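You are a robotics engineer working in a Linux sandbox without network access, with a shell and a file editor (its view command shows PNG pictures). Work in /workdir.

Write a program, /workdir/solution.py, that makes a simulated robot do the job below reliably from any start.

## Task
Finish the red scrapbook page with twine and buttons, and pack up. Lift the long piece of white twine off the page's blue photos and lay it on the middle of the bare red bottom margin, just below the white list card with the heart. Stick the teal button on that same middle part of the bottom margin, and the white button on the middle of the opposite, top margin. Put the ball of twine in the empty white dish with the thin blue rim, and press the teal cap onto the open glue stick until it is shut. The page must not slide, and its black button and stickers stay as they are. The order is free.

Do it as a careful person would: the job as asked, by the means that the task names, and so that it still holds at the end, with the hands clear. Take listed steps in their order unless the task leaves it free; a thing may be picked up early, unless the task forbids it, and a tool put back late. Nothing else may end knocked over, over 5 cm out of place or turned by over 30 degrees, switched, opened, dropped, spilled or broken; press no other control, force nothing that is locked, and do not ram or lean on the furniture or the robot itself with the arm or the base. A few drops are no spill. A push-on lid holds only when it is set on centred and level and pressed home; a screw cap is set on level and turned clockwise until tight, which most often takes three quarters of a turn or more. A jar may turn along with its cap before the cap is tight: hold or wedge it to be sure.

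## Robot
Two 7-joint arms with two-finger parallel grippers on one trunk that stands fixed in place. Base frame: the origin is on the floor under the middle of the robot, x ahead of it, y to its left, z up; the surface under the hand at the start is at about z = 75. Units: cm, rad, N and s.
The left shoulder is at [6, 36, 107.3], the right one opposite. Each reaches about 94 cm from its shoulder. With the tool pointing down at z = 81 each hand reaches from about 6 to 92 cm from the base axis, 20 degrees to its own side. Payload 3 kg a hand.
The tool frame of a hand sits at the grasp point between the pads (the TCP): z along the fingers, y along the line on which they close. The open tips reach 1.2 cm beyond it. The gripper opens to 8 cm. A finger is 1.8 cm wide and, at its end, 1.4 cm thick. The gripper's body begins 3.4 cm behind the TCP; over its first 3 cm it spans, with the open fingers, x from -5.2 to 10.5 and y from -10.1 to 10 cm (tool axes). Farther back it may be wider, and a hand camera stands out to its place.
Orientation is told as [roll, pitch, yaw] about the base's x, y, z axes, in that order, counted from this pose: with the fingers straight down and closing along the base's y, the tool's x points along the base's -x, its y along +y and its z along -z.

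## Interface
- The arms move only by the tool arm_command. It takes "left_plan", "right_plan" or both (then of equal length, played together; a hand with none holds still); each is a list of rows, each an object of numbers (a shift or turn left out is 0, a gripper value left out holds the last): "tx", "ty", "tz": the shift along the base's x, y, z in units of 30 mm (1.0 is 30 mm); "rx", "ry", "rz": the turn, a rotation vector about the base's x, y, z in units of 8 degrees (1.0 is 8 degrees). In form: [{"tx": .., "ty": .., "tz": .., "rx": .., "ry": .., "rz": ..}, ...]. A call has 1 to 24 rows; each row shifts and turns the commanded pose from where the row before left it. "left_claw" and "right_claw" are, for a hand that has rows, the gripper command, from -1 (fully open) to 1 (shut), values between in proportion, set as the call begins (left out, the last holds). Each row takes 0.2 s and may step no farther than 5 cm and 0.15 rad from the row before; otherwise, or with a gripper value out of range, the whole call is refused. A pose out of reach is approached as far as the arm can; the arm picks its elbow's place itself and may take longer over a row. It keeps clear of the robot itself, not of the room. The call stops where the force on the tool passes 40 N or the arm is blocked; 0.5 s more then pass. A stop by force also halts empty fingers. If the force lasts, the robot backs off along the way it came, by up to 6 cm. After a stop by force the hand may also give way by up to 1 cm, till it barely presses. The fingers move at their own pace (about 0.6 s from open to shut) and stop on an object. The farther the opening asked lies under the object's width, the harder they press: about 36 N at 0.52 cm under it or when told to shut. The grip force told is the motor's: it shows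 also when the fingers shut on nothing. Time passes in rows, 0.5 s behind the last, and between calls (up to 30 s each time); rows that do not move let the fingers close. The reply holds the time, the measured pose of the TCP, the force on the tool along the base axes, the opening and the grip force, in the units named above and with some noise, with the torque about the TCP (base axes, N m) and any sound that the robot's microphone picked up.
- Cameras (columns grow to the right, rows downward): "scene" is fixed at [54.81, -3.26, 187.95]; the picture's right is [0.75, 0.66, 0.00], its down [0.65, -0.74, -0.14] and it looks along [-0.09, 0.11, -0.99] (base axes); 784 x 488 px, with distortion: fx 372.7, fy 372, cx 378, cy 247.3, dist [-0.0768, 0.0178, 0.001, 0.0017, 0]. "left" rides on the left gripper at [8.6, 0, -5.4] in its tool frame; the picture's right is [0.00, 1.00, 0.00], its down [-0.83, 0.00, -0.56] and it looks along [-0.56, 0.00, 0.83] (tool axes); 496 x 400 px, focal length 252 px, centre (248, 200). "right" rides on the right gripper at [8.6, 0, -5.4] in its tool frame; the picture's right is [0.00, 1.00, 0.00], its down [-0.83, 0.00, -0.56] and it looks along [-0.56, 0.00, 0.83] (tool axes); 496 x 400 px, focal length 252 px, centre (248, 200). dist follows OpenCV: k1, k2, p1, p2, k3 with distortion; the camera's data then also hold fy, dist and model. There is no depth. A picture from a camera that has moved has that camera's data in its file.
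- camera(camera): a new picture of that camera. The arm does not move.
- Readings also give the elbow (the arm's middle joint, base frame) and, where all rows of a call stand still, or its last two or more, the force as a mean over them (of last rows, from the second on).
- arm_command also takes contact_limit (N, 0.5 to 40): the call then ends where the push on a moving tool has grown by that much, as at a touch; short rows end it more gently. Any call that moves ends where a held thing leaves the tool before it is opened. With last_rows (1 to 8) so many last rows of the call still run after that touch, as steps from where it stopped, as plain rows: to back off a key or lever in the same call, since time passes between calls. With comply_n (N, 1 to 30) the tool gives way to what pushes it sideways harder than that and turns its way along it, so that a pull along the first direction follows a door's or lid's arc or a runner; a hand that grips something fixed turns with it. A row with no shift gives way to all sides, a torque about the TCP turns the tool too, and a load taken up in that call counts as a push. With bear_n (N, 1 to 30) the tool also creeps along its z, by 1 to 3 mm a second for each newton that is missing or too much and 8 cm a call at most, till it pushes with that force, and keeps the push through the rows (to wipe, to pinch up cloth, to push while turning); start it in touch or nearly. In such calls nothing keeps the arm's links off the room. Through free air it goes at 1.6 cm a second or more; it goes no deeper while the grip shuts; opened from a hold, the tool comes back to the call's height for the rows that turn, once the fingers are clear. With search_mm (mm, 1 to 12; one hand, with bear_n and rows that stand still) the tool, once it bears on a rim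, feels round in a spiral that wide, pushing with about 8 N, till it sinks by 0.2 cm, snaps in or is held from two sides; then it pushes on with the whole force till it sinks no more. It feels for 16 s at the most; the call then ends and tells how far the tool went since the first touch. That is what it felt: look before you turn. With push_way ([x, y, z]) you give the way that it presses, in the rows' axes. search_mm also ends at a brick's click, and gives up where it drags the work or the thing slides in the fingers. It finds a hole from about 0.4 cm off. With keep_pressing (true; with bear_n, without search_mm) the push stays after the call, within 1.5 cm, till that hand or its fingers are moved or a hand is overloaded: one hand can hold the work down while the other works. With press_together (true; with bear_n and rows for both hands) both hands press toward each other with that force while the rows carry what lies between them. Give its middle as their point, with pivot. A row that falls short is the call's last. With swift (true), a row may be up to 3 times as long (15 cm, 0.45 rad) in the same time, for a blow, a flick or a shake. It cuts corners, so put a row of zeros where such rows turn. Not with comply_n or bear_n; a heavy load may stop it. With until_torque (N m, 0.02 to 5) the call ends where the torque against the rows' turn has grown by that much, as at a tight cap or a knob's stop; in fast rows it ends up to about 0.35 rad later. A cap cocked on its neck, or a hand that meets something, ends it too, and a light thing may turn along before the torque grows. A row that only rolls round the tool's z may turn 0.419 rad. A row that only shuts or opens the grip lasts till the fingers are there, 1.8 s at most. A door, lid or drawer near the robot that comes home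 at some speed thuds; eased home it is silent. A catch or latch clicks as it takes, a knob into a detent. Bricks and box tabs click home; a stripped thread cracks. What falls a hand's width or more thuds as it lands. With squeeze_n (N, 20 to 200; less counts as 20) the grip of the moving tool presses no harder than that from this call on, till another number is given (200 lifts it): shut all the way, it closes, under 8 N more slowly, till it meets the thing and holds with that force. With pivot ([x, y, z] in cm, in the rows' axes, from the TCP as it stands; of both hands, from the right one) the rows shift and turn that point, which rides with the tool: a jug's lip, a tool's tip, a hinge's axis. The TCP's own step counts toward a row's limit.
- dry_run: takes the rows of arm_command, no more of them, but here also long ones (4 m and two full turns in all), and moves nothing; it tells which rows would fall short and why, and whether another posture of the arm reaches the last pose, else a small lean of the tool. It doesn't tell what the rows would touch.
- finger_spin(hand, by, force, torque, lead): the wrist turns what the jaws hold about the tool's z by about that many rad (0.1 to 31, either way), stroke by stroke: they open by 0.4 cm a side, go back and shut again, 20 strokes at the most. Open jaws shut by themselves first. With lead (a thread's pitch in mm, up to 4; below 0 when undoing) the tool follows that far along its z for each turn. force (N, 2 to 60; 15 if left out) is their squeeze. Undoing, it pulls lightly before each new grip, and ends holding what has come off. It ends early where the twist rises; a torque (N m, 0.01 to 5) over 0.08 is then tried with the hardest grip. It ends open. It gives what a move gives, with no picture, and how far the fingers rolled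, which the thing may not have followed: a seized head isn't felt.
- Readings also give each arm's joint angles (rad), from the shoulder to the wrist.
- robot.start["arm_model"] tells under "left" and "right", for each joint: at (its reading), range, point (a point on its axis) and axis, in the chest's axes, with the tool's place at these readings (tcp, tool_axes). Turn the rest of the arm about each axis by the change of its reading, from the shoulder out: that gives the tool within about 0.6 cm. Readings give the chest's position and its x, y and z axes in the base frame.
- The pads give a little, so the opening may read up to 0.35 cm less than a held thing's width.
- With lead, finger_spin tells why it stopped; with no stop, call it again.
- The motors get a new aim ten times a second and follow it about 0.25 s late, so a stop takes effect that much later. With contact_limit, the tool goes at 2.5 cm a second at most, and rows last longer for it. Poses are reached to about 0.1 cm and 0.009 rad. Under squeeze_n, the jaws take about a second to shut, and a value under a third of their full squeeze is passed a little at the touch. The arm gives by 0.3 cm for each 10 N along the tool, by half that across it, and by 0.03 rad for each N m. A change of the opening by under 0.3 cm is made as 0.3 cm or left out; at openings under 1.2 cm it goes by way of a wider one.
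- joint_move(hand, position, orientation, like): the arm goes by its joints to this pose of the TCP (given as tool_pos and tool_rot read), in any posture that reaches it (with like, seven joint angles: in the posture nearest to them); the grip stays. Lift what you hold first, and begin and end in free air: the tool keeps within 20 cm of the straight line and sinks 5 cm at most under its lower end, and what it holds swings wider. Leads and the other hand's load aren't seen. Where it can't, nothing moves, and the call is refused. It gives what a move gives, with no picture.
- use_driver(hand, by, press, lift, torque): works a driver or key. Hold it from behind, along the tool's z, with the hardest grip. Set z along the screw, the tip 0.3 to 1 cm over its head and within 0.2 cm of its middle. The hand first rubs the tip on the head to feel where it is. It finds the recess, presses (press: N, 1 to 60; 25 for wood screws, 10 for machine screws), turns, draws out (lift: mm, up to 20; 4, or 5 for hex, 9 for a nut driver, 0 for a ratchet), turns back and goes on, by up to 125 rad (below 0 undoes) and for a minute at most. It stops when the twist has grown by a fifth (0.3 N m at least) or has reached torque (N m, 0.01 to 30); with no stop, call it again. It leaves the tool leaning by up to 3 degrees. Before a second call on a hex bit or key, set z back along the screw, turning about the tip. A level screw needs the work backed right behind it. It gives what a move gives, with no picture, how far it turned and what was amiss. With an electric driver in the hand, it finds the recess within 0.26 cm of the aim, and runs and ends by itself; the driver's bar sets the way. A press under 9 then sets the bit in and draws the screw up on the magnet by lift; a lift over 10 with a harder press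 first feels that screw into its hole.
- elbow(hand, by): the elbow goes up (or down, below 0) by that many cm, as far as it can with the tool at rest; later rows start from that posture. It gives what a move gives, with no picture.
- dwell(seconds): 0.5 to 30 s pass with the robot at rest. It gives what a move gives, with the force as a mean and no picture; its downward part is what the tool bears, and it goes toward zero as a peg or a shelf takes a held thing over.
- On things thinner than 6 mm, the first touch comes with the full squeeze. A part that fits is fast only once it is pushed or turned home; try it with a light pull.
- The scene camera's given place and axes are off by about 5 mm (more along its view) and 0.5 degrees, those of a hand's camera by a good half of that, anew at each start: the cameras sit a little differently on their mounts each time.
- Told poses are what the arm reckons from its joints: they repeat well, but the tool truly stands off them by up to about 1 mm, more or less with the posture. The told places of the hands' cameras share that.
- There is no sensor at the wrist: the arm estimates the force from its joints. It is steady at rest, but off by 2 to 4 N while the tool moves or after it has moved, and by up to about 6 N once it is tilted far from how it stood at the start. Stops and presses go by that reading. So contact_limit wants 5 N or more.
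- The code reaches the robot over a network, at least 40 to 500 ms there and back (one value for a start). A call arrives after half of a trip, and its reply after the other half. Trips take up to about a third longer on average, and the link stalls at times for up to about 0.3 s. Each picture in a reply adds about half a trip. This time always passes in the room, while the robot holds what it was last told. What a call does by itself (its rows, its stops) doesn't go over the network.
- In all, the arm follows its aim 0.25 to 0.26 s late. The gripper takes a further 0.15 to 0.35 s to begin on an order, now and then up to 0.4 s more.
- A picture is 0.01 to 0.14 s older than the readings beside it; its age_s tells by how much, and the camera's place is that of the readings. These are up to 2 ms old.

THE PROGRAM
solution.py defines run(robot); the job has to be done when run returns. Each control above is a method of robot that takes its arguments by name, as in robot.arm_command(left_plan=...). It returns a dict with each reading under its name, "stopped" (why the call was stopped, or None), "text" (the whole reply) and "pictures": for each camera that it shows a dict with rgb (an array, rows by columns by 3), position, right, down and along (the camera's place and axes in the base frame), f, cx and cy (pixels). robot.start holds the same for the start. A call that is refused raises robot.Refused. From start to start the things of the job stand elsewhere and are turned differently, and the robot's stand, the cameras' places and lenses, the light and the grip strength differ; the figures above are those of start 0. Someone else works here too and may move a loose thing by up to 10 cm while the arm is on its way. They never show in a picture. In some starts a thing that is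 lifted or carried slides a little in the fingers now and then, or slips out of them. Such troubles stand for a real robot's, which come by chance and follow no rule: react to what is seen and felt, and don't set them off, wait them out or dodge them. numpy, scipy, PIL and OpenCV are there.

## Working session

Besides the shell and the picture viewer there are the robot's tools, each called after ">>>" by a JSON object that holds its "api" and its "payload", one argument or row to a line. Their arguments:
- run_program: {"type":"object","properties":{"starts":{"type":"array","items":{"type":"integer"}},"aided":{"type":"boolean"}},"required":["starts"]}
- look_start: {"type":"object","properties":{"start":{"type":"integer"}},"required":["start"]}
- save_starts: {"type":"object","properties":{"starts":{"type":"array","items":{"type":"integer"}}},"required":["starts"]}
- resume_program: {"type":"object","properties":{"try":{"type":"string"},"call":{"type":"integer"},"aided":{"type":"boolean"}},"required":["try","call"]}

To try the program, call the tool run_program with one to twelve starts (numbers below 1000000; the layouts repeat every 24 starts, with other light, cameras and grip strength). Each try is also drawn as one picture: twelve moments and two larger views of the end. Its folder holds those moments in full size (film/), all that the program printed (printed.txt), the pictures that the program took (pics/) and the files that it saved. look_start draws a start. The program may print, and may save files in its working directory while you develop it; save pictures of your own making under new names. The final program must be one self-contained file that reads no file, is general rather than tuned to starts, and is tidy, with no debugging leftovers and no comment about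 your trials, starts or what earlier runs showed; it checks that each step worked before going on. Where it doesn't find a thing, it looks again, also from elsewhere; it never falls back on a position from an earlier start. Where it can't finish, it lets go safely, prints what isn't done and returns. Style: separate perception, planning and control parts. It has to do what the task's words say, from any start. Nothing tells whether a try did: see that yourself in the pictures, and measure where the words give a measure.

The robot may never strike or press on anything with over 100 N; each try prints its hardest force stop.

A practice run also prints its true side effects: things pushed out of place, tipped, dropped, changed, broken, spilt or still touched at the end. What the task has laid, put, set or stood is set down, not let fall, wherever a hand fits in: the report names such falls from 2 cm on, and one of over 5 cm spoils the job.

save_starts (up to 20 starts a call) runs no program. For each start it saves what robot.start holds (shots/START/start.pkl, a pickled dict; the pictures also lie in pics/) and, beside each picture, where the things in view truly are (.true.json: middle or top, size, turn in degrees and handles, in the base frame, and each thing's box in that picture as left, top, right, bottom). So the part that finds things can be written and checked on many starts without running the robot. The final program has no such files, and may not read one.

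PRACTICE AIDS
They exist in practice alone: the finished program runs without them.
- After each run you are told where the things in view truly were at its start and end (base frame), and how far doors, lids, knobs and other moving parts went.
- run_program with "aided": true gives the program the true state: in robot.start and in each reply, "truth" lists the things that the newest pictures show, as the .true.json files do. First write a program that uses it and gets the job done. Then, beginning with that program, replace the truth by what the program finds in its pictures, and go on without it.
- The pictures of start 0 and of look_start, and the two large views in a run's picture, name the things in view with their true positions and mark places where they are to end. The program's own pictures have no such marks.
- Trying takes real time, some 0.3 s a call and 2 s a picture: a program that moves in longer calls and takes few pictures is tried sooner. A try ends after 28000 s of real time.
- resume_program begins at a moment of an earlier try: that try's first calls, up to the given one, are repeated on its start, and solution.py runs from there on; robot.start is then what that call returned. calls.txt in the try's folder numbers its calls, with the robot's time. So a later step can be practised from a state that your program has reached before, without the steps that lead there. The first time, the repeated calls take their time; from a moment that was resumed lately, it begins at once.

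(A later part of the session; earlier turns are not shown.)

```bash
cd /workdir && sed -E 's/STOP.*/STOP/; s/shut_stick\///; s/set_right\///; s/look_down_on\///' runs/047_start168/log.txt | grep -v "cam [rl]\|rest/\|withdraw" | cut -c1-175 | sed -E "s/\{'contact_limit': [0-9.]+\}//; s/\{'squeeze_n[^}]*\}//" | head -90
```

```text
1 inspect/travel arm r8  t138.4 p[ 47.51 -22.13  86.65] F[-3.5  0.8 -0.5] w7.96 g0.0 q[ 0.1 -0.   1.3]
3 turn/room_near/locate_page/travel arm r22  t143.7 p[ 62.16   4.39 105.67] F[-1.6 -0.9 -0.6] w7.96 g0.2 q[ 0.4 -0.8  1.2]
5 turn/room_near/locate_page/page_view/travel arm r24  t149.6 p[61.56  2.84 90.52] F[-1.9  1.1  0.5] w7.96 g0.1 q[0.2 0.3 1.5]
6 turn/room_near/locate_page/page_view/travel arm r5  t151.2 p[61.57  2.87 83.62] F[-2.4  1.4  0.8] w7.96 g0.0 q[0.2 0.4 1.3]
8 turn/mouth_of/travel arm r15  t155.1 p[ 48.28 -31.5   86.66] F[-2.2  1.   0.1] w7.96 g0.0 q[ 0.1 -0.2  1.2]
10 turn/choose_transfer/grip arm r1  t156.8 p[ 48.29 -31.46  86.68] F[-1.7  0.3  0.6] w4.55 g0.1 q[ 0.1 -0.2  1.2]
11 turn/choose_transfer/travel arm r17  t160.9 p[ 40.15 -21.11  81.75] F[-1.8  1.6  0.2] w4.55 g0.1 q[0.1 0.9 1. ]
12 turn/choose_transfer/reaches dry r13  every row is in reach
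13 turn/pick_up/descend arm r15  t164.6 p[ 40.16 -21.05  76.67] F[-1.2  1.8  1.4] w4.55 g0.1 q[0.1 0.9 1. ]
14 turn/pick_up/grip arm r1  t166.4 p[ 40.12 -21.07  76.7 ] F[-1.   0.6  1.3] w2.46 g22.7 q[0.1 0.9 0.9]
15 turn/pick_up/carry arm r9  t168.9 p[ 40.1  -21.07  81.27] F[-1.7  0.8  0.6] w2.46 g23.1 q[0.1 0.9 1. ]
16 turn/pick_up/carry arm r24  t174.3 p[44.64 10.87 81.14] F[-2.7  0.3 -1.7] w2.44 g22.8 q[ 0.3 -0.9  1.5]
17 turn/pick_up/carry arm r8  t176.6 p[42.06 19.98 81.22] F[-1.3 -0.4  0.5] w2.46 g22.3 q[ 0.3 -1.3  1.1]
18 turn/set_down/descend arm r9  t179.0 p[42.05 19.94 78.68] F[-1.4 -0.3 -0.5] w2.46 g22.7 q[ 0.3 -1.4  1.1]
19 turn/set_down/lower_to_touch arm r24  t184.4 p[42.03 19.98 77.01] F[-1.   1.  -0.1] w2.44 g22.2 q[ 0.3 -1.4  1.1]
20 turn/set_down/lower_to_touch arm r24  t186.7 p[42.07 20.   76.69] F[-1.   0.9  1.5] w2.44 g23.1 q[ 0.3 -1.4  1.1] STOP
21 turn/let_go/grip arm r1  t187.9 p[42.03 19.97 76.69] F[-2.1  1.   0. ] w4.55 g0.0 q[ 0.3 -1.4  1.1]
22 turn/let_go/back_off arm r10  t190.5 p[42.02 19.99 81.64] F[-0.4  0.1 -0.4] w4.55 g0.1 q[ 0.3 -1.3  1.1]
25 inspect/travel arm l14  t201.8 p[47.34 17.69 86.72] F[ 2.2 -0.7 -0.9] w7.96 g0.1 q[ 0.2 -0.1  1.3]
27 turn/mouth_of/travel arm l16  t205.9 p[51.79 16.96 86.75] F[ 2.2 -1.2 -1.8] w7.96 g0.2 q[0.1 0.7 0.9]
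30 turn/choose_transfer/grip arm r1  t211.1 p[ 37.97 -50.01 108.17] F[-0.8 -0.2 -0.1] w4.55 g0.0 q[-0.2 -0.1  1.1]
31 turn/choose_transfer/travel arm r24  t216.6 p[41.7  19.96 81.73] F[-2.   0.9  0.9] w4.55 g0.0 q[0.4 0.5 1.2]
32 turn/choose_transfer/travel arm r1  t217.4 p[41.71 19.95 81.75] F[-2.   0.4  0.9] w4.55 g0.0 q[0.4 0.5 1.2]
33 turn/choose_transfer/reaches dry r14  every row is in reach
34 turn/pick_up/descend arm r15  t221.1 p[41.67 20.02 76.68] F[-1.4  1.6  0.5] w4.55 g0.0 q[0.4 0.5 1.2]
35 turn/pick_up/grip arm r1  t222.9 p[41.71 19.99 76.69] F[-2.   2.3  0.6] w2.44 g22.6 q[0.4 0.5 1.2]
36 turn/pick_up/carry arm r9  t225.3 p[41.75 20.02 81.4 ] F[-2.8  0.6 -1.6] w0.0 g0.1 q[0.4 0.5 1.2] STOP
40 inspect/travel arm l14  t238.7 p[47.1  17.68 86.7 ] F[ 0.8 -0.3 -0.4] w7.96 g0.1 q[ 0.1 -0.   1.3]
42 turn/approach/choose_transfer/grip arm l1  t240.2 p[47.11 17.69 86.72] F[ 0.7 -0.3 -0.4] w4.55 g0.0 q[ 0.1 -0.   1.3]
43 turn/approach/choose_transfer/travel arm l24  t247.3 p[43.05 19.29 90.01] F[ 0.6 -1.8  1.2] w4.55 g0.1 q[-1.7  1.2  2. ]
44 turn/approach/choose_transfer/travel arm l5  t248.1 p[43.11 19.4  90.03] F[ 0.6 -1.1  0.9] w4.55 g0.1 q[-1.7  1.2  2. ]
48 turn/approach/choose_transfer/grip arm r1  t261.0 p[ 38.02 -49.97 108.17] F[-2.1  0.6  0.6] w4.62 g0.0 q[-0.2 -0.1  1.1]
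49 turn/approach/choose_transfer/travel arm r24  t266.5 p[43.05 19.37 83.07] F[-2.1  1.7  0.5] w4.62 g0.0 q[0.3 0.6 0.7]
50 turn/approach/choose_transfer/travel arm r2  t267.5 p[43.04 19.35 83.03] F[-2.7  0.9 -0.5] w4.62 g0.0 q[0.3 0.6 0.7]
51 turn/approach/choose_transfer/reaches dry r6  right hand would fall short: row 5, 6 (row 5: the arm would meet the other arm; short by 1.6 cm and 0.175 rad; another posture
56 inspect/travel arm l14  t281.5 p[48.18 17.07 86.72] F[ 1.5 -0.1  0.6] w4.55 g0.0 q[ 0.4 -0.2  1.3]
57 inspect/grip arm l1  t282.7 p[48.18 17.08 86.73] F[ 1.4 -0.3  0.6] w7.96 g0.0 q[ 0.4 -0.2  1.3]
59 turn/approach/choose_transfer/grip arm l1  t284.3 p[48.18 17.08 86.73] F[ 1.3 -0.2  0.5] w4.55 g0.0 q[ 0.4 -0.2  1.3]
60 turn/approach/choose_transfer/travel arm l24  t290.3 p[43.17 19.25 89.99] F[ 1.7 -1.3 -0.9] w4.55 g0.0 q[1.4 1.2 2. ]
61 turn/approach/choose_transfer/travel arm l5  t291.2 p[43.27 19.43 90.  ] F[ 2.1 -1.8 -0.7] w4.55 g0.0 q[1.4 1.2 2. ]
64 turn/approach/choose_transfer/grip arm r1  t298.6 p[ 37.99 -50.01 108.28] F[-2.4 -0.1  0.1] w4.62 g0.0 q[-0.2 -0.1  1.1]
65 turn/approach/choose_transfer/travel arm r24  t304.0 p[42.94 19.44 83.07] F[-3.2  0.5  0.6] w4.62 g0.1 q[0.3 0.6 0.7]
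66 turn/approach/choose_transfer/travel arm r2  t305.1 p[42.97 19.39 83.07] F[-3.   1.1 -0.1] w4.62 g0.0 q[0.3 0.6 0.7]
67 turn/approach/choose_transfer/reaches dry r9  every row is in reach
69 turn/approach/travel arm r3  t306.6 p[43.01 19.36 82.93] F[-1.2  0.2  0.2] w4.62 g0.1 q[0.3 0.6 0.7]
71 turn/pick_up/descend arm r15  t310.4 p[42.95 19.38 78.03] F[-0.9  0.6  1.8] w4.62 g0.0 q[0.2 0.6 0.6]
72 turn/pick_up/grip arm r1  t312.0 p[42.95 19.39 78.03] F[-1.2  0.6  1.7] w2.42 g23.2 q[0.2 0.6 0.6]
73 turn/pick_up/carry arm r7  t314.1 p[42.98 19.27 81.38] F[-1.   0.3  0.1] w2.42 g23.0 q[0.2 0.6 0.7]
74 turn/pick_up/carry arm r24  t319.6 p[37.03 20.02 81.48] F[-2.3  1.6  0.9] w2.42 g23.2 q[-0.3  0.8  1.7]
75 turn/pick_up/carry arm r2  t320.6 p[37.02 20.02 81.48] F[-1.9  1.7  1.5] w2.42 g23.6 q[-0.3  0.8  1.7]
76 turn/set_down/descend arm r6  t322.4 p[36.98 20.03 80.01] F[-1.2  1.7  0.9] w2.42 g23.2 q[-0.3  0.8  1.6]
77 turn/set_down/lower_to_touch arm r24  t327.8 p[36.94 20.04 78.32] F[-1.4  2.   1.3] w2.42 g23.1 q[-0.3  0.8  1.6]
78 turn/set_down/lower_to_touch arm r24  t333.2 p[36.96 20.04 76.65] F[-1.9  1.4  2.2] w2.42 g22.9 q[-0.3  0.8  1.6]
79 turn/set_down/lower_to_touch arm r10  t334.6 p[36.98 20.05 76.64] F[-1.7  1.7  2.5] w2.42 g22.6 q[-0.2  0.8  1.6] STOP
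80 turn/let_go/grip arm r1  t335.6 p[36.97 20.05 76.63] F[-1.7  1.7  1.7] w4.62 g0.2 q[-0.2  0.8  1.6]
81 turn/let_go/back_off arm r10  t338.2 p[36.97 20.06 81.61] F[-3.4  1.6  1.5] w4.62 g0.1 q[-0.3  0.8  1.6]
84 inspect/travel arm l13  t347.7 p[42.12 17.38 86.78] F[ 1.7  0.2 -0.4] w4.55 g0.0 q[1.9 0.6 1.4]
85 inspect/grip arm l1  t348.9 p[42.12 17.39 86.79] F[ 1.7  0.  -0.2] w7.96 g0.1 q[1.9 0.6 1.4]
87 turn/mouth_of/travel arm l13  t352.4 p[46.45 10.31 86.67] F[ 0.6 -0.7  0.8] w7.96 g0.1 q[2.  0.3 1. ]
90 turn/choose_transfer/grip arm r1  t358.7 p[ 38.01 -50.06 108.29] F[-2.1  0.6 -0.6] w4.62 g0.0 q[-0.7 -0.6  1.3]
91 turn/choose_transfer/travel arm r24  t363.9 p[38.29 16.15 91.15] F[-1.3 -0.6  0.6] w4.62 g0.0 q[-0.5 -0.7  1.1]
94 turn/choose_transfer/grip arm r1  t370.9 p[ 38.03 -49.98 108.35] F[-1.2  0.7 -0.6] w4.62 g0.0 q[-0.7 -0.6  1.3]
95 turn/choose_transfer/travel arm r24  t376.4 p[37.21 17.49 90.84] F[-1.4  0.3  0.4] w4.62 g0.0 q[-0.7  0.4  0.8]
96 turn/choose_transfer/travel arm r5  t378.0 p[34.46 20.61 81.5 ] F[-1.2  0.7 -0.6] w4.62 g0.0 q[-0.5  0.5  0.7]
97 turn/choose_transfer/reaches dry r10  every row is in reach
98 turn/pick_up/descend arm r15  t381.7 p[34.52 20.63 76.47] F[-1.5  0.7 -0.9] w4.62 g0.1 q[-0.5  0.6  0.6]
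99 turn/pick_up/grip arm r1  t383.3 p[34.52 20.63 76.48] F[-1.5  0.6 -0.7] w2.42 g23.9 q[-0.5  0.6  0.6]
100 turn/pick_up/carry arm r9  t385.8 p[34.55 20.59 81.16] F[-2.1  0.5 -1.6] w2.42 g23.9 q[-0.5  0.5  0.7]
101 turn/pick_up/carry arm r23  t391.0 p[32.   20.02 81.24] F[-2.1  1.4 -0.8] w2.42 g23.9 q[-0.6  0.7  0.7]
102 turn/set_down/descend arm r9  t393.4 p[31.93 20.07 78.42] F[-1.9  1.   0.8] w2.42 g23.8 q[-0.6  0.7  0.7]
103 turn/set_down/lower_to_touch arm r24  t398.8 p[31.97 20.03 76.74] F[-1.7  0.1  0.3] w2.42 g24.3 q[-0.6  0.7  0.7]
104 turn/set_down/lower_to_touch arm r24  t401.4 p[31.98 20.06 76.4 ] F[-1.8  0.3  1.1] w2.42 g23.4 q[-0.6  0.7  0.7] STOP
105 turn/let_go/grip arm r1  t402.6 p[31.97 20.07 76.39] F[-1.8  0.2  0.8] w4.62 g0.1 q[-0.6  0.7  0.7]
106 turn/let_go/back_off arm r10  t405.3 p[31.95 20.02 81.35] F[-2.2  0.   0.1] w4.62 g0.0 q[-0.6  0.6  0.7]
109 inspect/travel arm l16  t416.6 p[36.84 17.02 86.7 ] F[ 0.9 -0.2 -0.9] w7.96 g0.0 q[1.8 0.6 1.4]
111 turn/mouth_of/travel arm l10  t419.4 p[44.73 13.98 86.64] F[ 0.3 -0.6 -0.2] w7.96 g0.1 q[2.  0.4 1.2]
113 turn/choose_transfer/grip arm l1  t421.6 p[44.71 13.98 86.69] F[ 0.3 -0.3 -0.2] w4.55 g0.0 q[2.  0.4 1.2]
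114 turn/choose_transfer/travel arm l17  t425.6 p[31.79 19.86 81.78] F[ 1.5 -0.7  0.2] w4.55 g0.0 q[1.9 1.1 1.6]
115 turn/choose_transfer/reaches dry l8  every row is in reach
116 turn/pick_up/descend arm l15  t429.4 p[31.74 19.82 76.75] F[3.6 0.2 0. ] w4.55 g0.1 q[2.1 1.2 1.6]
117 turn/pick_up/grip arm l1  t431.0 p[31.74 19.82 76.76] F[ 3.7  0.3 -0.1] w2.44 g23.4 q[2.1 1.2 1.6]
118 turn/pick_up/carry arm l9  t433.4 p[31.78 19.9  81.39] F[ 2.3 -0.7 -1.4] w2.44 g22.7 q[2.  1.1 1.6]
119 turn/pick_up/carry arm l22  t436.6 p[35.2  21.23 81.47] F[ 2.5  0.5 -1.6] w0.0 g17.0 q[1.7 1.6 1. ] STOP
123 inspect/travel arm l13  t448.5 p[40.35 18.62 86.67] F[ 1.5 -1.   0.4] w0.99 g0.0 q[2.  0.4 1.3]
124 inspect/grip arm l1  t449.9 p[40.34 18.62 86.67] F[ 1.5 -1.1  0.5] w8.01 g0.1 q[2.  0.4 1.3]
126 inspect/travel arm l12  t453.1 p[ 45.66 -12.79  86.75] F[2.3 0.  0.1] w8.01 g0.1 q[2.4 0.7 1.8]
129 approach/choose_transfer/grip arm r1  t459.2 p[ 38.07 -49.98 108.36] F[-2.5  0.7  0.4] w4.62 g0.0 q[-0.6 -0.4  1.2]
130 approach/choose_transfer/travel arm r24  t464.6 p[33.35 19.67 82.96] F[-2.   0.5  0.5] w4.62 g0.1 q[-0.1  0.1  0.6]
131 approach/choose_transfer/travel arm r2  t465.6 p[33.37 19.63 82.95] F[-2.5  0.6  0.6] w4.62 g0.1 q[-0.1  0.1  0.6]
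132 approach/choose_transfer/reaches dry r5  every row is in reach
```

```bash
cd /workdir && ls && wc -l src/* && cat src/3_plan.py
```

```text
__pycache__
built.py
ckpt_025.py
ckpt_026.py
ckpt_027.py
ckpt_035.py
ckpt_040.py
data
dev_base.py
dev_build.sh
dev_bundle.py
dev_cam.py
dev_cfg.py
dev_charts.py
dev_crop.py
dev_ctl.py
dev_data.py
dev_e1.py
dev_e2.py
dev_e3.py
dev_e4.py
dev_e5.py
dev_e6.py
dev_e7.py
dev_e8.py
dev_e9.py
dev_edit.py
dev_eval.py
dev_flip.py
dev_lay.py
dev_lays.py
dev_lines.py
dev_list.py
dev_log.py
dev_margin.py
dev_mock.py
dev_pads.py
dev_pic.py
dev_plan.py
dev_prof.py
dev_rec.py
dev_res.py
dev_run.py
dev_sheet.py
dev_show.py
dev_slide.py
dev_spots.py
dev_stub.py
dev_t1.py
dev_t2.py
dev_t3.py
dev_t4.py
dev_t5.py
dev_t6.py
dev_teal.py
dev_truth.py
dev_tw.py
dev_upic.py
dev_wig.py
dev_x1.py
mounts.pkl
pics
runs
shots
solution.py
solution_safe.py
src
start0
view
wig.json
   92 src/0_head.py
  475 src/1_see.py
  178 src/2_page.py
  441 src/3_plan.py
  155 src/4_control.py
  577 src/5_job.py
 1918 total
# ======================================================================================
# Planning
# ======================================================================================

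class Pose(namedtuple("Pose", "xyz yaw tilt")):
    """A pose of a hand whose fingers close along a level line.

    The camera is on the side opposite to the heading `yaw`; `tilt` leans the tips toward it.
    """

    @property
    def rotation(self):
        return Rotation.from_euler("yz", [self.tilt, self.yaw])

    @property
    def axes(self):
        return tool_axes(self.rotation)

    def at_height(self, height):
        return self._replace(xyz=at(self.xyz, height))

    def over(self, xy):
        return self._replace(xyz=at(xy, self.xyz[2]))

    def shifted(self, by):
        return self.over(self.xyz[:2] + by)

    def raised(self, by):
        return self._replace(xyz=self.xyz + by * UP)

    def steps_to(self, goal, pace, turn):
        """The poses on the straight way to a goal, no more than a pace and a turn apart."""
        angle = np.hypot(goal.yaw - self.yaw, goal.tilt - self.tilt)
        count = int(np.ceil(max(distance(self.xyz, goal.xyz) / pace, angle / turn, 1)))
        return [Pose(*(a + (b - a) * share for a, b in zip(self, goal)))
                for share in np.arange(1, count + 1) / count]


SAFE_HEIGHT = TABLE + 15.0      # with the TCP this high, the hand passes over all that is in its way
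LEVEL_VIEW = 0.6                # the tilt at which the camera looks straight down


class Reach:
    """Where an arm gets to, reckoned from the place of its wrist and the roll of its hand."""

    NEAREST, FARTHEST = 22.0, 70.3          # from the shoulder to the wrist
    WRIST_BEHIND, WRIST_ASIDE = 20.7, 8.8   # from the TCP to the wrist
    UPPER_ARM, FOREARM, KINK = 32.7, 39.3, 0.21     # the forearm's axis dips by KINK under its line
    ACROSS = 24.0                           # how far the hand may go on the other arm's side

    def __init__(self, shoulder, roll_range):
        self.shoulder, self.side = shoulder, np.sign(shoulder[1])
        self.roll_middle, self.roll_half = -np.mean(roll_range), np.ptp(roll_range) / 2

    def azimuth(self, xy):
        return np.arctan2(xy[1] - self.shoulder[1], xy[0] - self.shoulder[0])

    def span(self, xy):
        return distance(xy[:2], self.shoulder[:2])

    def unwound(self, pose):
        """The same pose with its yaw counted so that the wrist can roll there."""
        middle = self.azimuth(pose.xyz) + self.roll_middle
        return pose._replace(yaw=middle + wrapped(pose.yaw - middle))

    def slack(self, pose):
        """About how many cm a pose lies within the arm's reach; below 0 out of it."""
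        fingers = pose.axes[:, 2]
        flange = pose.xyz - self.WRIST_BEHIND * fingers - self.shoulder
        aside = flange - (flange @ fingers) * fingers
        wrist = flange - self.WRIST_ASIDE * aside / np.linalg.norm(aside)
        stretch = np.linalg.norm(wrist)
        roll = abs(pose.yaw - self.azimuth(pose.xyz) - self.roll_middle)
        doubt = 0.3 if abs(pose.tilt) > 0.1 else 0.1    # it is the wrist's roll only for an upright hand
        return min(stretch - self.NEAREST, self.FARTHEST - stretch,
                   12 * (self._bend(wrist, fingers) - 0.1), 20 * (self.roll_half - doubt - roll),
                   self.side * pose.xyz[1] + self.ACROSS)

    def _bend(self, wrist, fingers):
        """How far the hand is bent down from the forearm. A straight wrist would flip over."""
        stretch, level = np.linalg.norm(wrist), np.linalg.norm(wrist[:2])
        cosine = (stretch ** 2 + self.FOREARM ** 2 - self.UPPER_ARM ** 2) / (2 * stretch * self.FOREARM)
        pitch = np.arctan2(wrist[2], level) - np.arccos(min(cosine, 1.0)) - self.KINK
        return np.append(np.sin(pitch) * wrist[:2] / level, -np.cos(pitch)) @ fingers

    def slack_above(self, pose):
        """The least slack on the way straight up from a pose to the safe height."""
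        return min(self.slack(pose.at_height(z)) for z in np.linspace(pose.xyz[2], SAFE_HEIGHT, 3))

    def swing(self, start, goal):
        """The poses on an arc round the shoulder from one pose to another."""
        ends = np.array([(self.span(p.xyz), self.azimuth(p.xyz), p.xyz[2], p.yaw, p.tilt)
                         for p in (start, goal)])
        count = int(np.ceil(np.abs((ends[1] - ends[0])[[1, 3]] / (0.3, 0.42)).max() + 1e-6))
        return [self.within(Pose(at(self.shoulder[:2] + span * heading(azimuth), z), yaw, tilt))
                for span, azimuth, z, yaw, tilt in np.linspace(*ends, count + 1)[1:-1]] + [goal]

    def within(self, pose):
        """The pose, moved toward or away from the shoulder as far as it takes to be in reach."""
        outward = heading(self.azimuth(pose.xyz))
        return max((pose.shifted(by * outward) for by in sorted(range(-16, 17), key=abs)),
                   key=lambda option: min(self.slack(option), 0.7))

    def viewpoint(self, xy, height, along=None):
        """A pose that has the camera that high, looking straight down on a place or near it.

        If it can, the hand lies along the given heading, either way.
        """
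        inward = -heading(self.azimuth(xy))
        for back in np.arange(0, 40, 2.0):
            rated = []
            for turn in wrapped(np.arange(16) * np.pi / 8):
                yaw = self.azimuth(xy) + turn
                pose = Pose(at(xy + back * inward + 0.08 * height * heading(yaw), TABLE + height),
                            yaw, LEVEL_VIEW)
                pose = self.unwound(pose._replace(xyz=pose.xyz - pose.axes @ HandCamera.SEAT))
                awry = 0.0 if along is None else abs(np.sin(yaw - along))
                rated.append((min(self.slack_above(pose), 3.0) - 0.3 * abs(turn) - awry, pose))
            merit, pose = max(rated, key=lambda pair: pair[0])
            if merit > 0.5:
                break
        return pose

    def rest_pose(self):
        return Pose(self.shoulder + (32.0, 14.0 * self.side, 1.0), 0.0, 0.0)


Obstacle = namedtuple("Obstacle", "xy radius top")      # an upright cylinder on the table


def box_points(*sides):
    return np.array(list(itertools.product(
        *(np.linspace(low, high, int(np.ceil((high - low) / 1.2)) + 1) for low, high in sides))))


HAND_BODY = np.vstack([box_points(*box) for box in (
    ((-1.9, 1.9), (-10.1, 10.1), (-5.0, -3.4)), ((-3.1, 3.1), (-10.1, 10.1), (-10.7, -5.5)),
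    ((-5.2, -2.9), (-1.6, 1.6), (-8.3, -4.3)), ((-4.5, 4.5), (-4.5, 4.5), (-14.0, -10.7)),
    ((7.0, 10.7), (-1.9, 1.9), (-8.6, -4.7)), ((3.0, 8.0), (-1.0, 1.0), (-10.0, -7.0)),
    ((-6.0, -6.0), (-5.0, 5.0), (-26.0, -14.0)))])
FINGER = np.vstack([box_points((-0.9, 0.9), (0.0, 1.4), (-0.5, TIP)),
                    box_points((-1.2, 1.2), (0.0, 2.7), (-3.4, -0.8))])


def hand_points(opening):
    """Points (tool axes) that fill the hand."""
    finger = FINGER + (0, opening / 2, 0)
    return np.vstack([HAND_BODY, finger, finger * (1, -1, 1)])


def clearance(pose, points, obstacles):
    """The least gap between obstacles and points that ride with the hand."""
    points = pose.xyz + points @ pose.axes.T
    return min((np.maximum(distance(points[:, :2], o.xy) - o.radius, points[:, 2] - o.top).min()
                for o in obstacles), default=np.inf)


def tip_depth(tilt):
    """How far the lowest edge of the fingertips lies under the TCP."""
    return TIP * np.cos(tilt) + 0.9 * abs(np.sin(tilt))


def fingertips_on(point, yaw, tilt):
    """The pose that has the lowest part of the fingertips on a point."""
    pose = Pose(point + tip_depth(tilt) * UP, yaw, tilt)
    return pose.shifted(-(pose.axes @ (-0.75 * min(tilt / 0.4, 1), 0, TIP))[:2])


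# How each thing is held: the opening to go round it, the squeeze, the opening that it reads
# when held, and how high over both its places it is carried at the least.
Grasp = namedtuple("Grasp", "opening squeeze width lift")
GRASPS = {
    "ball": Grasp(OPEN, 20, 6.3, 3.2),
    "cap": Grasp(4.6, 25, 2.4, 3.2),
    "teal button": Grasp(4.0, 25, 2.2, 1.3),
    "white button": Grasp(4.6, 25, 2.9, 1.3),
}
HOVER = {"ball": 6.0, "cap": 5.0, "teal button": 5.0, "white button": 5.0}
CAP_HOLD = 3.0          # the TCP's height over the foot of the held cap
TIP_GAP = 0.08          # the fingertips' height over the foot of a held button


def holding_pose(name, foot, yaw, tilt):
    """The pose of a hand that holds a thing whose foot has its middle at that point."""
    if name == "cap":
        return Pose(foot + CAP_HOLD * UP, yaw, tilt)
    if name == "ball":
        pose = Pose(foot + SIZES["ball"].height / 2 * UP, yaw, tilt)
        return pose._replace(xyz=pose.xyz - 0.85 * pose.axes[:, 2])
    return fingertips_on(foot + TIP_GAP * UP, yaw, tilt)


# A place for a thing's foot, what it costs to use it, and the hand's yaw that suits it, if any.
Spot = namedtuple("Spot", "foot cost yaw", defaults=(0.0, None))


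def best_hold(reach, name, spots, tilt, obstacles):
    """The merit, pose and foot of the best hold of that tilt on a thing at one of the spots."""
    points, best = hand_points(GRASPS[name].opening), (-np.inf, None, None)
    for foot, cost, suits in spots:
        for turn in np.arange(24) * np.pi / 12:
            pose = reach.unwound(holding_pose(name, foot, reach.azimuth(foot) + turn, tilt))
            slack = reach.slack_above(pose)
            twist = 0.1 * abs(wrapped(turn)) + 0.3 * abs(tilt * np.sin(turn))
            merit = 0.35 * min(slack, 2.5) - cost - twist
            if suits is not None:
                merit -= 0.5 * abs(np.sin(pose.yaw - suits))
            if slack > 0 and merit + 2 > best[0]:
                room = clearance(pose, points, obstacles)
                if room > 0.2 and merit + min(room, 2) > best[0]:
                    best = merit + min(room, 2), pose, foot
    return best


Transfer = namedtuple("Transfer", "side pick place goal")

# The hand's tilts as it picks a thing and as it sets it down.
UPRIGHT = [(tilt, tilt) for tilt in (0.0, 0.3, 0.45, 0.6, 0.7)]
TURNING = (0.86, -0.53)     # as near to a quarter turn as the table lets it


def plan_transfers(reaches, name, foot, spots, tilts, pick_obstacles, place_obstacles):
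    """Ways to take a thing from where it stands to one of the spots, the best first."""
    rated = []
    for (side, reach), (tilt, last_tilt) in itertools.product(reaches.items(), tilts):
        first, pick, _ = best_hold(reach, name, [Spot(foot)], tilt, pick_obstacles)
        if pick is not None:
            second, place, goal = best_hold(reach, name, spots, last_tilt, place_obstacles)
            if place is not None:
                hides_stick = name == "cap" and tilt > 0.5
                merit = first + second - 2.0 * tilt - 0.01 * reach.span(foot) - 3.0 * hides_stick
                rated.append((merit, Transfer(side, pick, place, goal)))
    return [transfer for _, transfer in sorted(rated, key=lambda pair: -pair[0])]


def plan_rightings(reaches, foot, mouth, spots, obstacles):
    """Ways to take the fallen cap, its mouth at that heading, to one of the spots, the best first.

    A hand that has room to come from behind its top stands it up. Any other lays it down
    where there is that room.
    """
    rated, points = [], hand_points(GRASPS["cap"].opening)
    held_at = foot + at((SIZES["cap"].height / 2 - CAP_HOLD) * heading(mouth), 0.25)
    for (side, reach), turn, skew, tilt in itertools.product(
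            reaches.items(), (0.0, np.pi), (0.0, -0.4, 0.4), (-0.3, 0.0, 0.3, 0.6, TURNING[0])):
        pick = reach.unwound(Pose(held_at + tip_depth(tilt) * UP, mouth + np.pi + turn + skew, tilt))
        room = min(reach.slack_above(pick), clearance(pick, points, obstacles) - 0.3, 2.0)
        stands = (turn, tilt) == (0.0, TURNING[0])
        for spot in spots if room > 0 else ():
            merit, place, goal = best_hold(reach, "cap", [spot], TURNING[stands], obstacles)
            if place is not None and not stands:
                place = reach.unwound(pick.over(goal)._replace(yaw=place.yaw + turn))
            if place is not None and reach.slack_above(place) > 0.5:
                merit += room + 5 * stands - abs(tilt) - 3 * abs(skew)
                rated.append((merit, Transfer(side, pick, place, goal)))
                break
    return [transfer for _, transfer in sorted(rated, key=lambda pair: -pair[0])]


def carry_route(reach, name, start, goal, pick, obstacles):
    """The lowest clear way for a held thing, from over one pose to over another."""
    radius = SIZES[name].radius
    foot = pick.xyz - holding_pose(name, np.zeros(3), pick.yaw, pick.tilt).xyz
    rim = (at(foot[:2] + radius * compass(16), foot[2]) - pick.xyz) @ pick.axes
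    points = np.vstack([hand_points(2 * radius), rim])
    hang = max(-(points @ pose.axes[2]).min() for pose in start.steps_to(goal, np.inf, 0.15))
    for height in max(TABLE + hang, start.xyz[2], goal.xyz[2]) + GRASPS[name].lift + np.arange(13):
        route = [start.at_height(height)] + reach.swing(start.at_height(height), goal.at_height(height))
        poses = [pose for a, b in zip(route, route[1:]) for pose in a.steps_to(b, 1.5, 0.15)]
        ends = min(clearance(pose, points, obstacles) for pose in (route[0], route[-1]))
        if min(clearance(pose, points, obstacles) for pose in poses) >= min(1.5, ends) - 1e-6:
            break
    return route


def free_spots(page, obstacles, near, choice):
    """Places on the bare table between the robot and the page, the roomiest and nearest first.

    Each of the choices 0, 1 and 2 gives other places, and another yaw for the hand.
    """
    places = np.array(list(itertools.product((32.0, 37.0, 42.0), np.arange(-35.0, 46.0, 5.0))))
    places = places[page.outside(LAYERS[0][0], places) > 12]
    gaps = np.min([np.full(len(places), 12.0)] + [distance(places, o.xy) - o.radius for o in obstacles],
                  axis=0)
    costs = 0.03 * distance(places, near) + 0.4 * (12 - gaps)
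    return [Spot(at(places[index], TABLE), costs[index], yaw=choice * np.pi / 3)
            for index in costs.argsort()[choice::3]]


def top_margin_spots(page):
    """The middle of the top margin and, for an arm that does not reach it, places near it."""
    offsets = [(0, 0)] + [(-0.3 * step, side * step) for step in (0.7, 1.4, 2.0, 2.6, 3.2, 3.8)
                          for side in (-1, 1)]
    return [Spot(at(page.place(TOP_MARGIN.middle + offset), PAGE_TOP), cost=1.2 * abs(offset[1]))
            for offset in offsets]


def button_spot(page, bumps):
    """The most central place on the bottom margin where the teal button can lie flat.

    It keeps off the photos' raised mat and the bumps, such as the points of the twine.
    Gives the place and the gap that is left there round the button.
    """
    radius = SIZES["teal button"].radius
    offsets = np.array(list(itertools.product(
        *(np.linspace(-half, half, 41) for half in BOTTOM_MARGIN.half - (radius - 0.2, radius)))))
    places = page.place(BOTTOM_MARGIN.middle + offsets)
    to_bumps = distance(places[:, None], np.reshape(bumps, (1, -1, 2))).min(axis=1, initial=np.inf)
    gaps = np.minimum(to_bumps, page.outside(PHOTO_MAT, places)) - radius - 0.1
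    best = (4 * np.minimum(gaps, 0.35) - np.linalg.norm(offsets / BOTTOM_MARGIN.half, axis=1)).argmax()
    return places[best], gaps[best]


# The twine is springy and keeps its bends: a long straight leg and a hook. Taken where the hook
# begins and drawn along as it is let down, it comes to lie in that shape, its leg along the margin.
HOLD_AT = 15.6          # where it is taken, from its straight end
LAY_PATH = ((0.3, -9.2), (0.4, 3.2), (0.4, 4.0))    # of the hand: up and left of the margin's middle
LAY_ANGLE = -1.0        # the heading on the page of the part that is held
PINCH_OPENING = 1.0
PINCH_TIP = box_points((-0.8, 0.8), (0.4, 2.0), (TIP, TIP))


def hook_last(twine):
    """The twine's line from its straight leg to its hook; and 1 if that curls right, else -1."""
    leg = min(int(9.0 / TRACE_STEP), len(twine) - 1)
    if distance(twine[0], twine[leg]) < distance(twine[-1], twine[-1 - leg]):
        twine = twine[::-1]
    angles = np.unwrap(np.arctan2(*np.diff(twine[::3], axis=0).T[::-1]))
    return twine, 1 if angles[-3:].mean() < angles[:3].mean() else -1


def pinches(page, twine, obstacles):
    """Where both fingertips get down to the paper that the twine lies on, clear of all else.

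    A tip that stood on the page alone would drag it. Gives the point's index and the pose there.
    """
    for index in range(4, len(twine) - 4):
        xy, along = twine[index - 2:index + 3].mean(axis=0), twine[index + 4] - twine[index - 4]
        level = page.level(xy)
        pose = Pose(at(xy, level + TIP), np.arctan2(along[1], along[0]), 0.0)
        tips = pose.xyz + np.array([PINCH_TIP, PINCH_TIP * (1, -1, 1)]) @ pose.axes.T
        lengthwise, aside = np.abs((twine - xy) @ pose.axes[:2, :2]).T
        if (all((page.level(tips, grown).max(axis=1) == level).all() for grown in (-0.5, 0.25))
                and min(page.outside(patch, tips).min() for patch in KEEP_OFF) > 0.1
                and not ((lengthwise < 1.0) & (aside > 0.4) & (aside < 2.1)).any()
                and clearance(pose, hand_points(PINCH_OPENING), obstacles) > 0.2):
            yield index, pose


def lay_route(page, held_at, curl):
    """The poses that lay the hanging twine along the bottom margin."""
    first, low, last = page.place(BOTTOM_MARGIN.middle + np.multiply(LAY_PATH, (1, curl)))
    hanging = max(held_at, TWINE_LENGTH - held_at) - 3.0
    stations = (first, hanging + 2.0), (first, hanging), (low, 3.5), (last, 0.7), (last, 0.25)
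    yaw = page.angle + curl * LAY_ANGLE
    return [Pose(at(xy, TABLE + TIP + height), yaw, 0.0) for xy, height in stations]


def twine_side(reaches, page):
    """The arm that gets both to the photos and along the bottom margin."""
    def slack(side):
        places = [page.place(PHOTOS.middle)] + [pose.xyz for pose in lay_route(page, HOLD_AT, 1)]
        return min(reaches[side].slack(Pose(at(xy, TABLE + TIP), reaches[side].azimuth(xy), 0.0))
                   for xy in places)

    return max(("right", "left"), key=lambda side: min(slack(side), 2.0))


def either_way(reach, poses, obstacles):
    """These poses, or all of them half a turn round, whichever suits the arm; None if neither does."""
    def merit(way):
        room = min(clearance(pose, hand_points(PINCH_OPENING), obstacles) for pose in way)
        return min(*map(reach.slack_above, way), 4 * (room - 0.2))

    best = max(([reach.unwound(pose._replace(yaw=pose.yaw + turn)) for pose in poses]
                for turn in (0, np.pi)), key=merit)
    return best if merit(best) > 0 else None


def plan_lay(reach, page, twine, obstacles):
    """The pose that pinches the twine and the poses that then lay it, or None."""
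    twine, curl = hook_last(twine)
    options = [(index * TRACE_STEP, pose) for index, pose in pinches(page, twine, obstacles)]
    ways = (either_way(reach, [pose] + lay_route(page, held_at, curl), obstacles)
            for held_at, pose in sorted(options, key=lambda option: abs(option[0] - HOLD_AT)))
    return next(filter(None, ways), None)


def twine_give(twine, index, stiffness=400.0):
    """How each point of the lying twine follows fingers that shift (x, y) and turn one of them.

    The twine bends so as to drag little over the paper. The result is points by 2 by 3.
    """
    count = len(twine)
    swings = (twine[:, None] - twine[None])[..., ::-1] * (-1, 1)        # of a point, about a point
    away = np.arange(count) - index
    beyond = (away[:, None] * away[None] > away[None] ** 2) & (np.abs(away[None]) * TRACE_STEP > 0.7)
    bending = (swings * beyond[..., None]).transpose(0, 2, 1).reshape(2 * count, count)
    rigid = np.dstack([np.tile(np.eye(2), (count, 1, 1)), swings[:, index]]).reshape(2 * count, 3)
    bends = np.linalg.solve(bending.T @ bending + stiffness * np.eye(count), -bending.T @ rigid)
    return (rigid + bending @ bends).reshape(count, 2, 3)


def untidiness(page, twines, spot):
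    """How far lines stray from the bottom margin, and into the room for the button at a spot."""
    beyond = np.abs(page.local(twines) - BOTTOM_MARGIN.middle) - (BOTTOM_MARGIN.half - 0.4)
    stray = np.linalg.norm(np.maximum(beyond, 0) * (1.0, 0.6), axis=-1)
    crowding = np.maximum(SIZES["teal button"].radius + 0.45 - distance(twines, spot), 0)
    return stray.mean(axis=-1) + 0.2 * stray.max(axis=-1) + 0.3 * crowding.max(axis=-1)


def twine_is_on_margin(page, twine, share, depth):
    """Whether that share of the twine lies on the bottom margin, and its middle that far within."""
    return (page.outside(BOTTOM_MARGIN, twine.mean(axis=0)) < -depth
            and (page.outside(BOTTOM_MARGIN, twine) < 0.1).sum() * TRACE_STEP >= share * TWINE_LENGTH)


def twine_is_tidy(page, twine):
    return (twine_is_on_margin(page, twine, share=0.68, depth=1.0) and page.covers(twine).mean() > 0.85
            and button_spot(page, twine)[1] > 0.15)


def plan_nudge(reach, page, twine, obstacles):
    """The two poses between which a short move tidies the twine most, or None if none helps."""
    steps = np.arange(-3.0, 3.1, 0.4)
    moves = np.array([(*(shift @ page.axes), turn) for shift in itertools.product(steps, steps)
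                      for turn in (-0.5, -0.25, 0.0, 0.25, 0.5)])
    effort = 0.02 * np.linalg.norm(moves * (1, 1, 3), axis=1)
    spot = button_spot(page, twine)[0]
    best, least = None, untidiness(page, twine, spot) - 0.02
    for index, pose in list(pinches(page, twine, obstacles))[::2]:
        moved = twine + np.einsum("pij,mj->mpi", twine_give(twine, index), moves)
        costs = untidiness(page, moved, spot) + effort
        if costs.min() < least:
            *shift, turn = moves[costs.argmin()]
            way = either_way(reach, [pose, pose.shifted(shift)._replace(yaw=pose.yaw + turn)], obstacles)
            if way and abs(way[1].yaw - way[0].yaw) < np.pi:
                best, least = way, costs.min()
    return best
```

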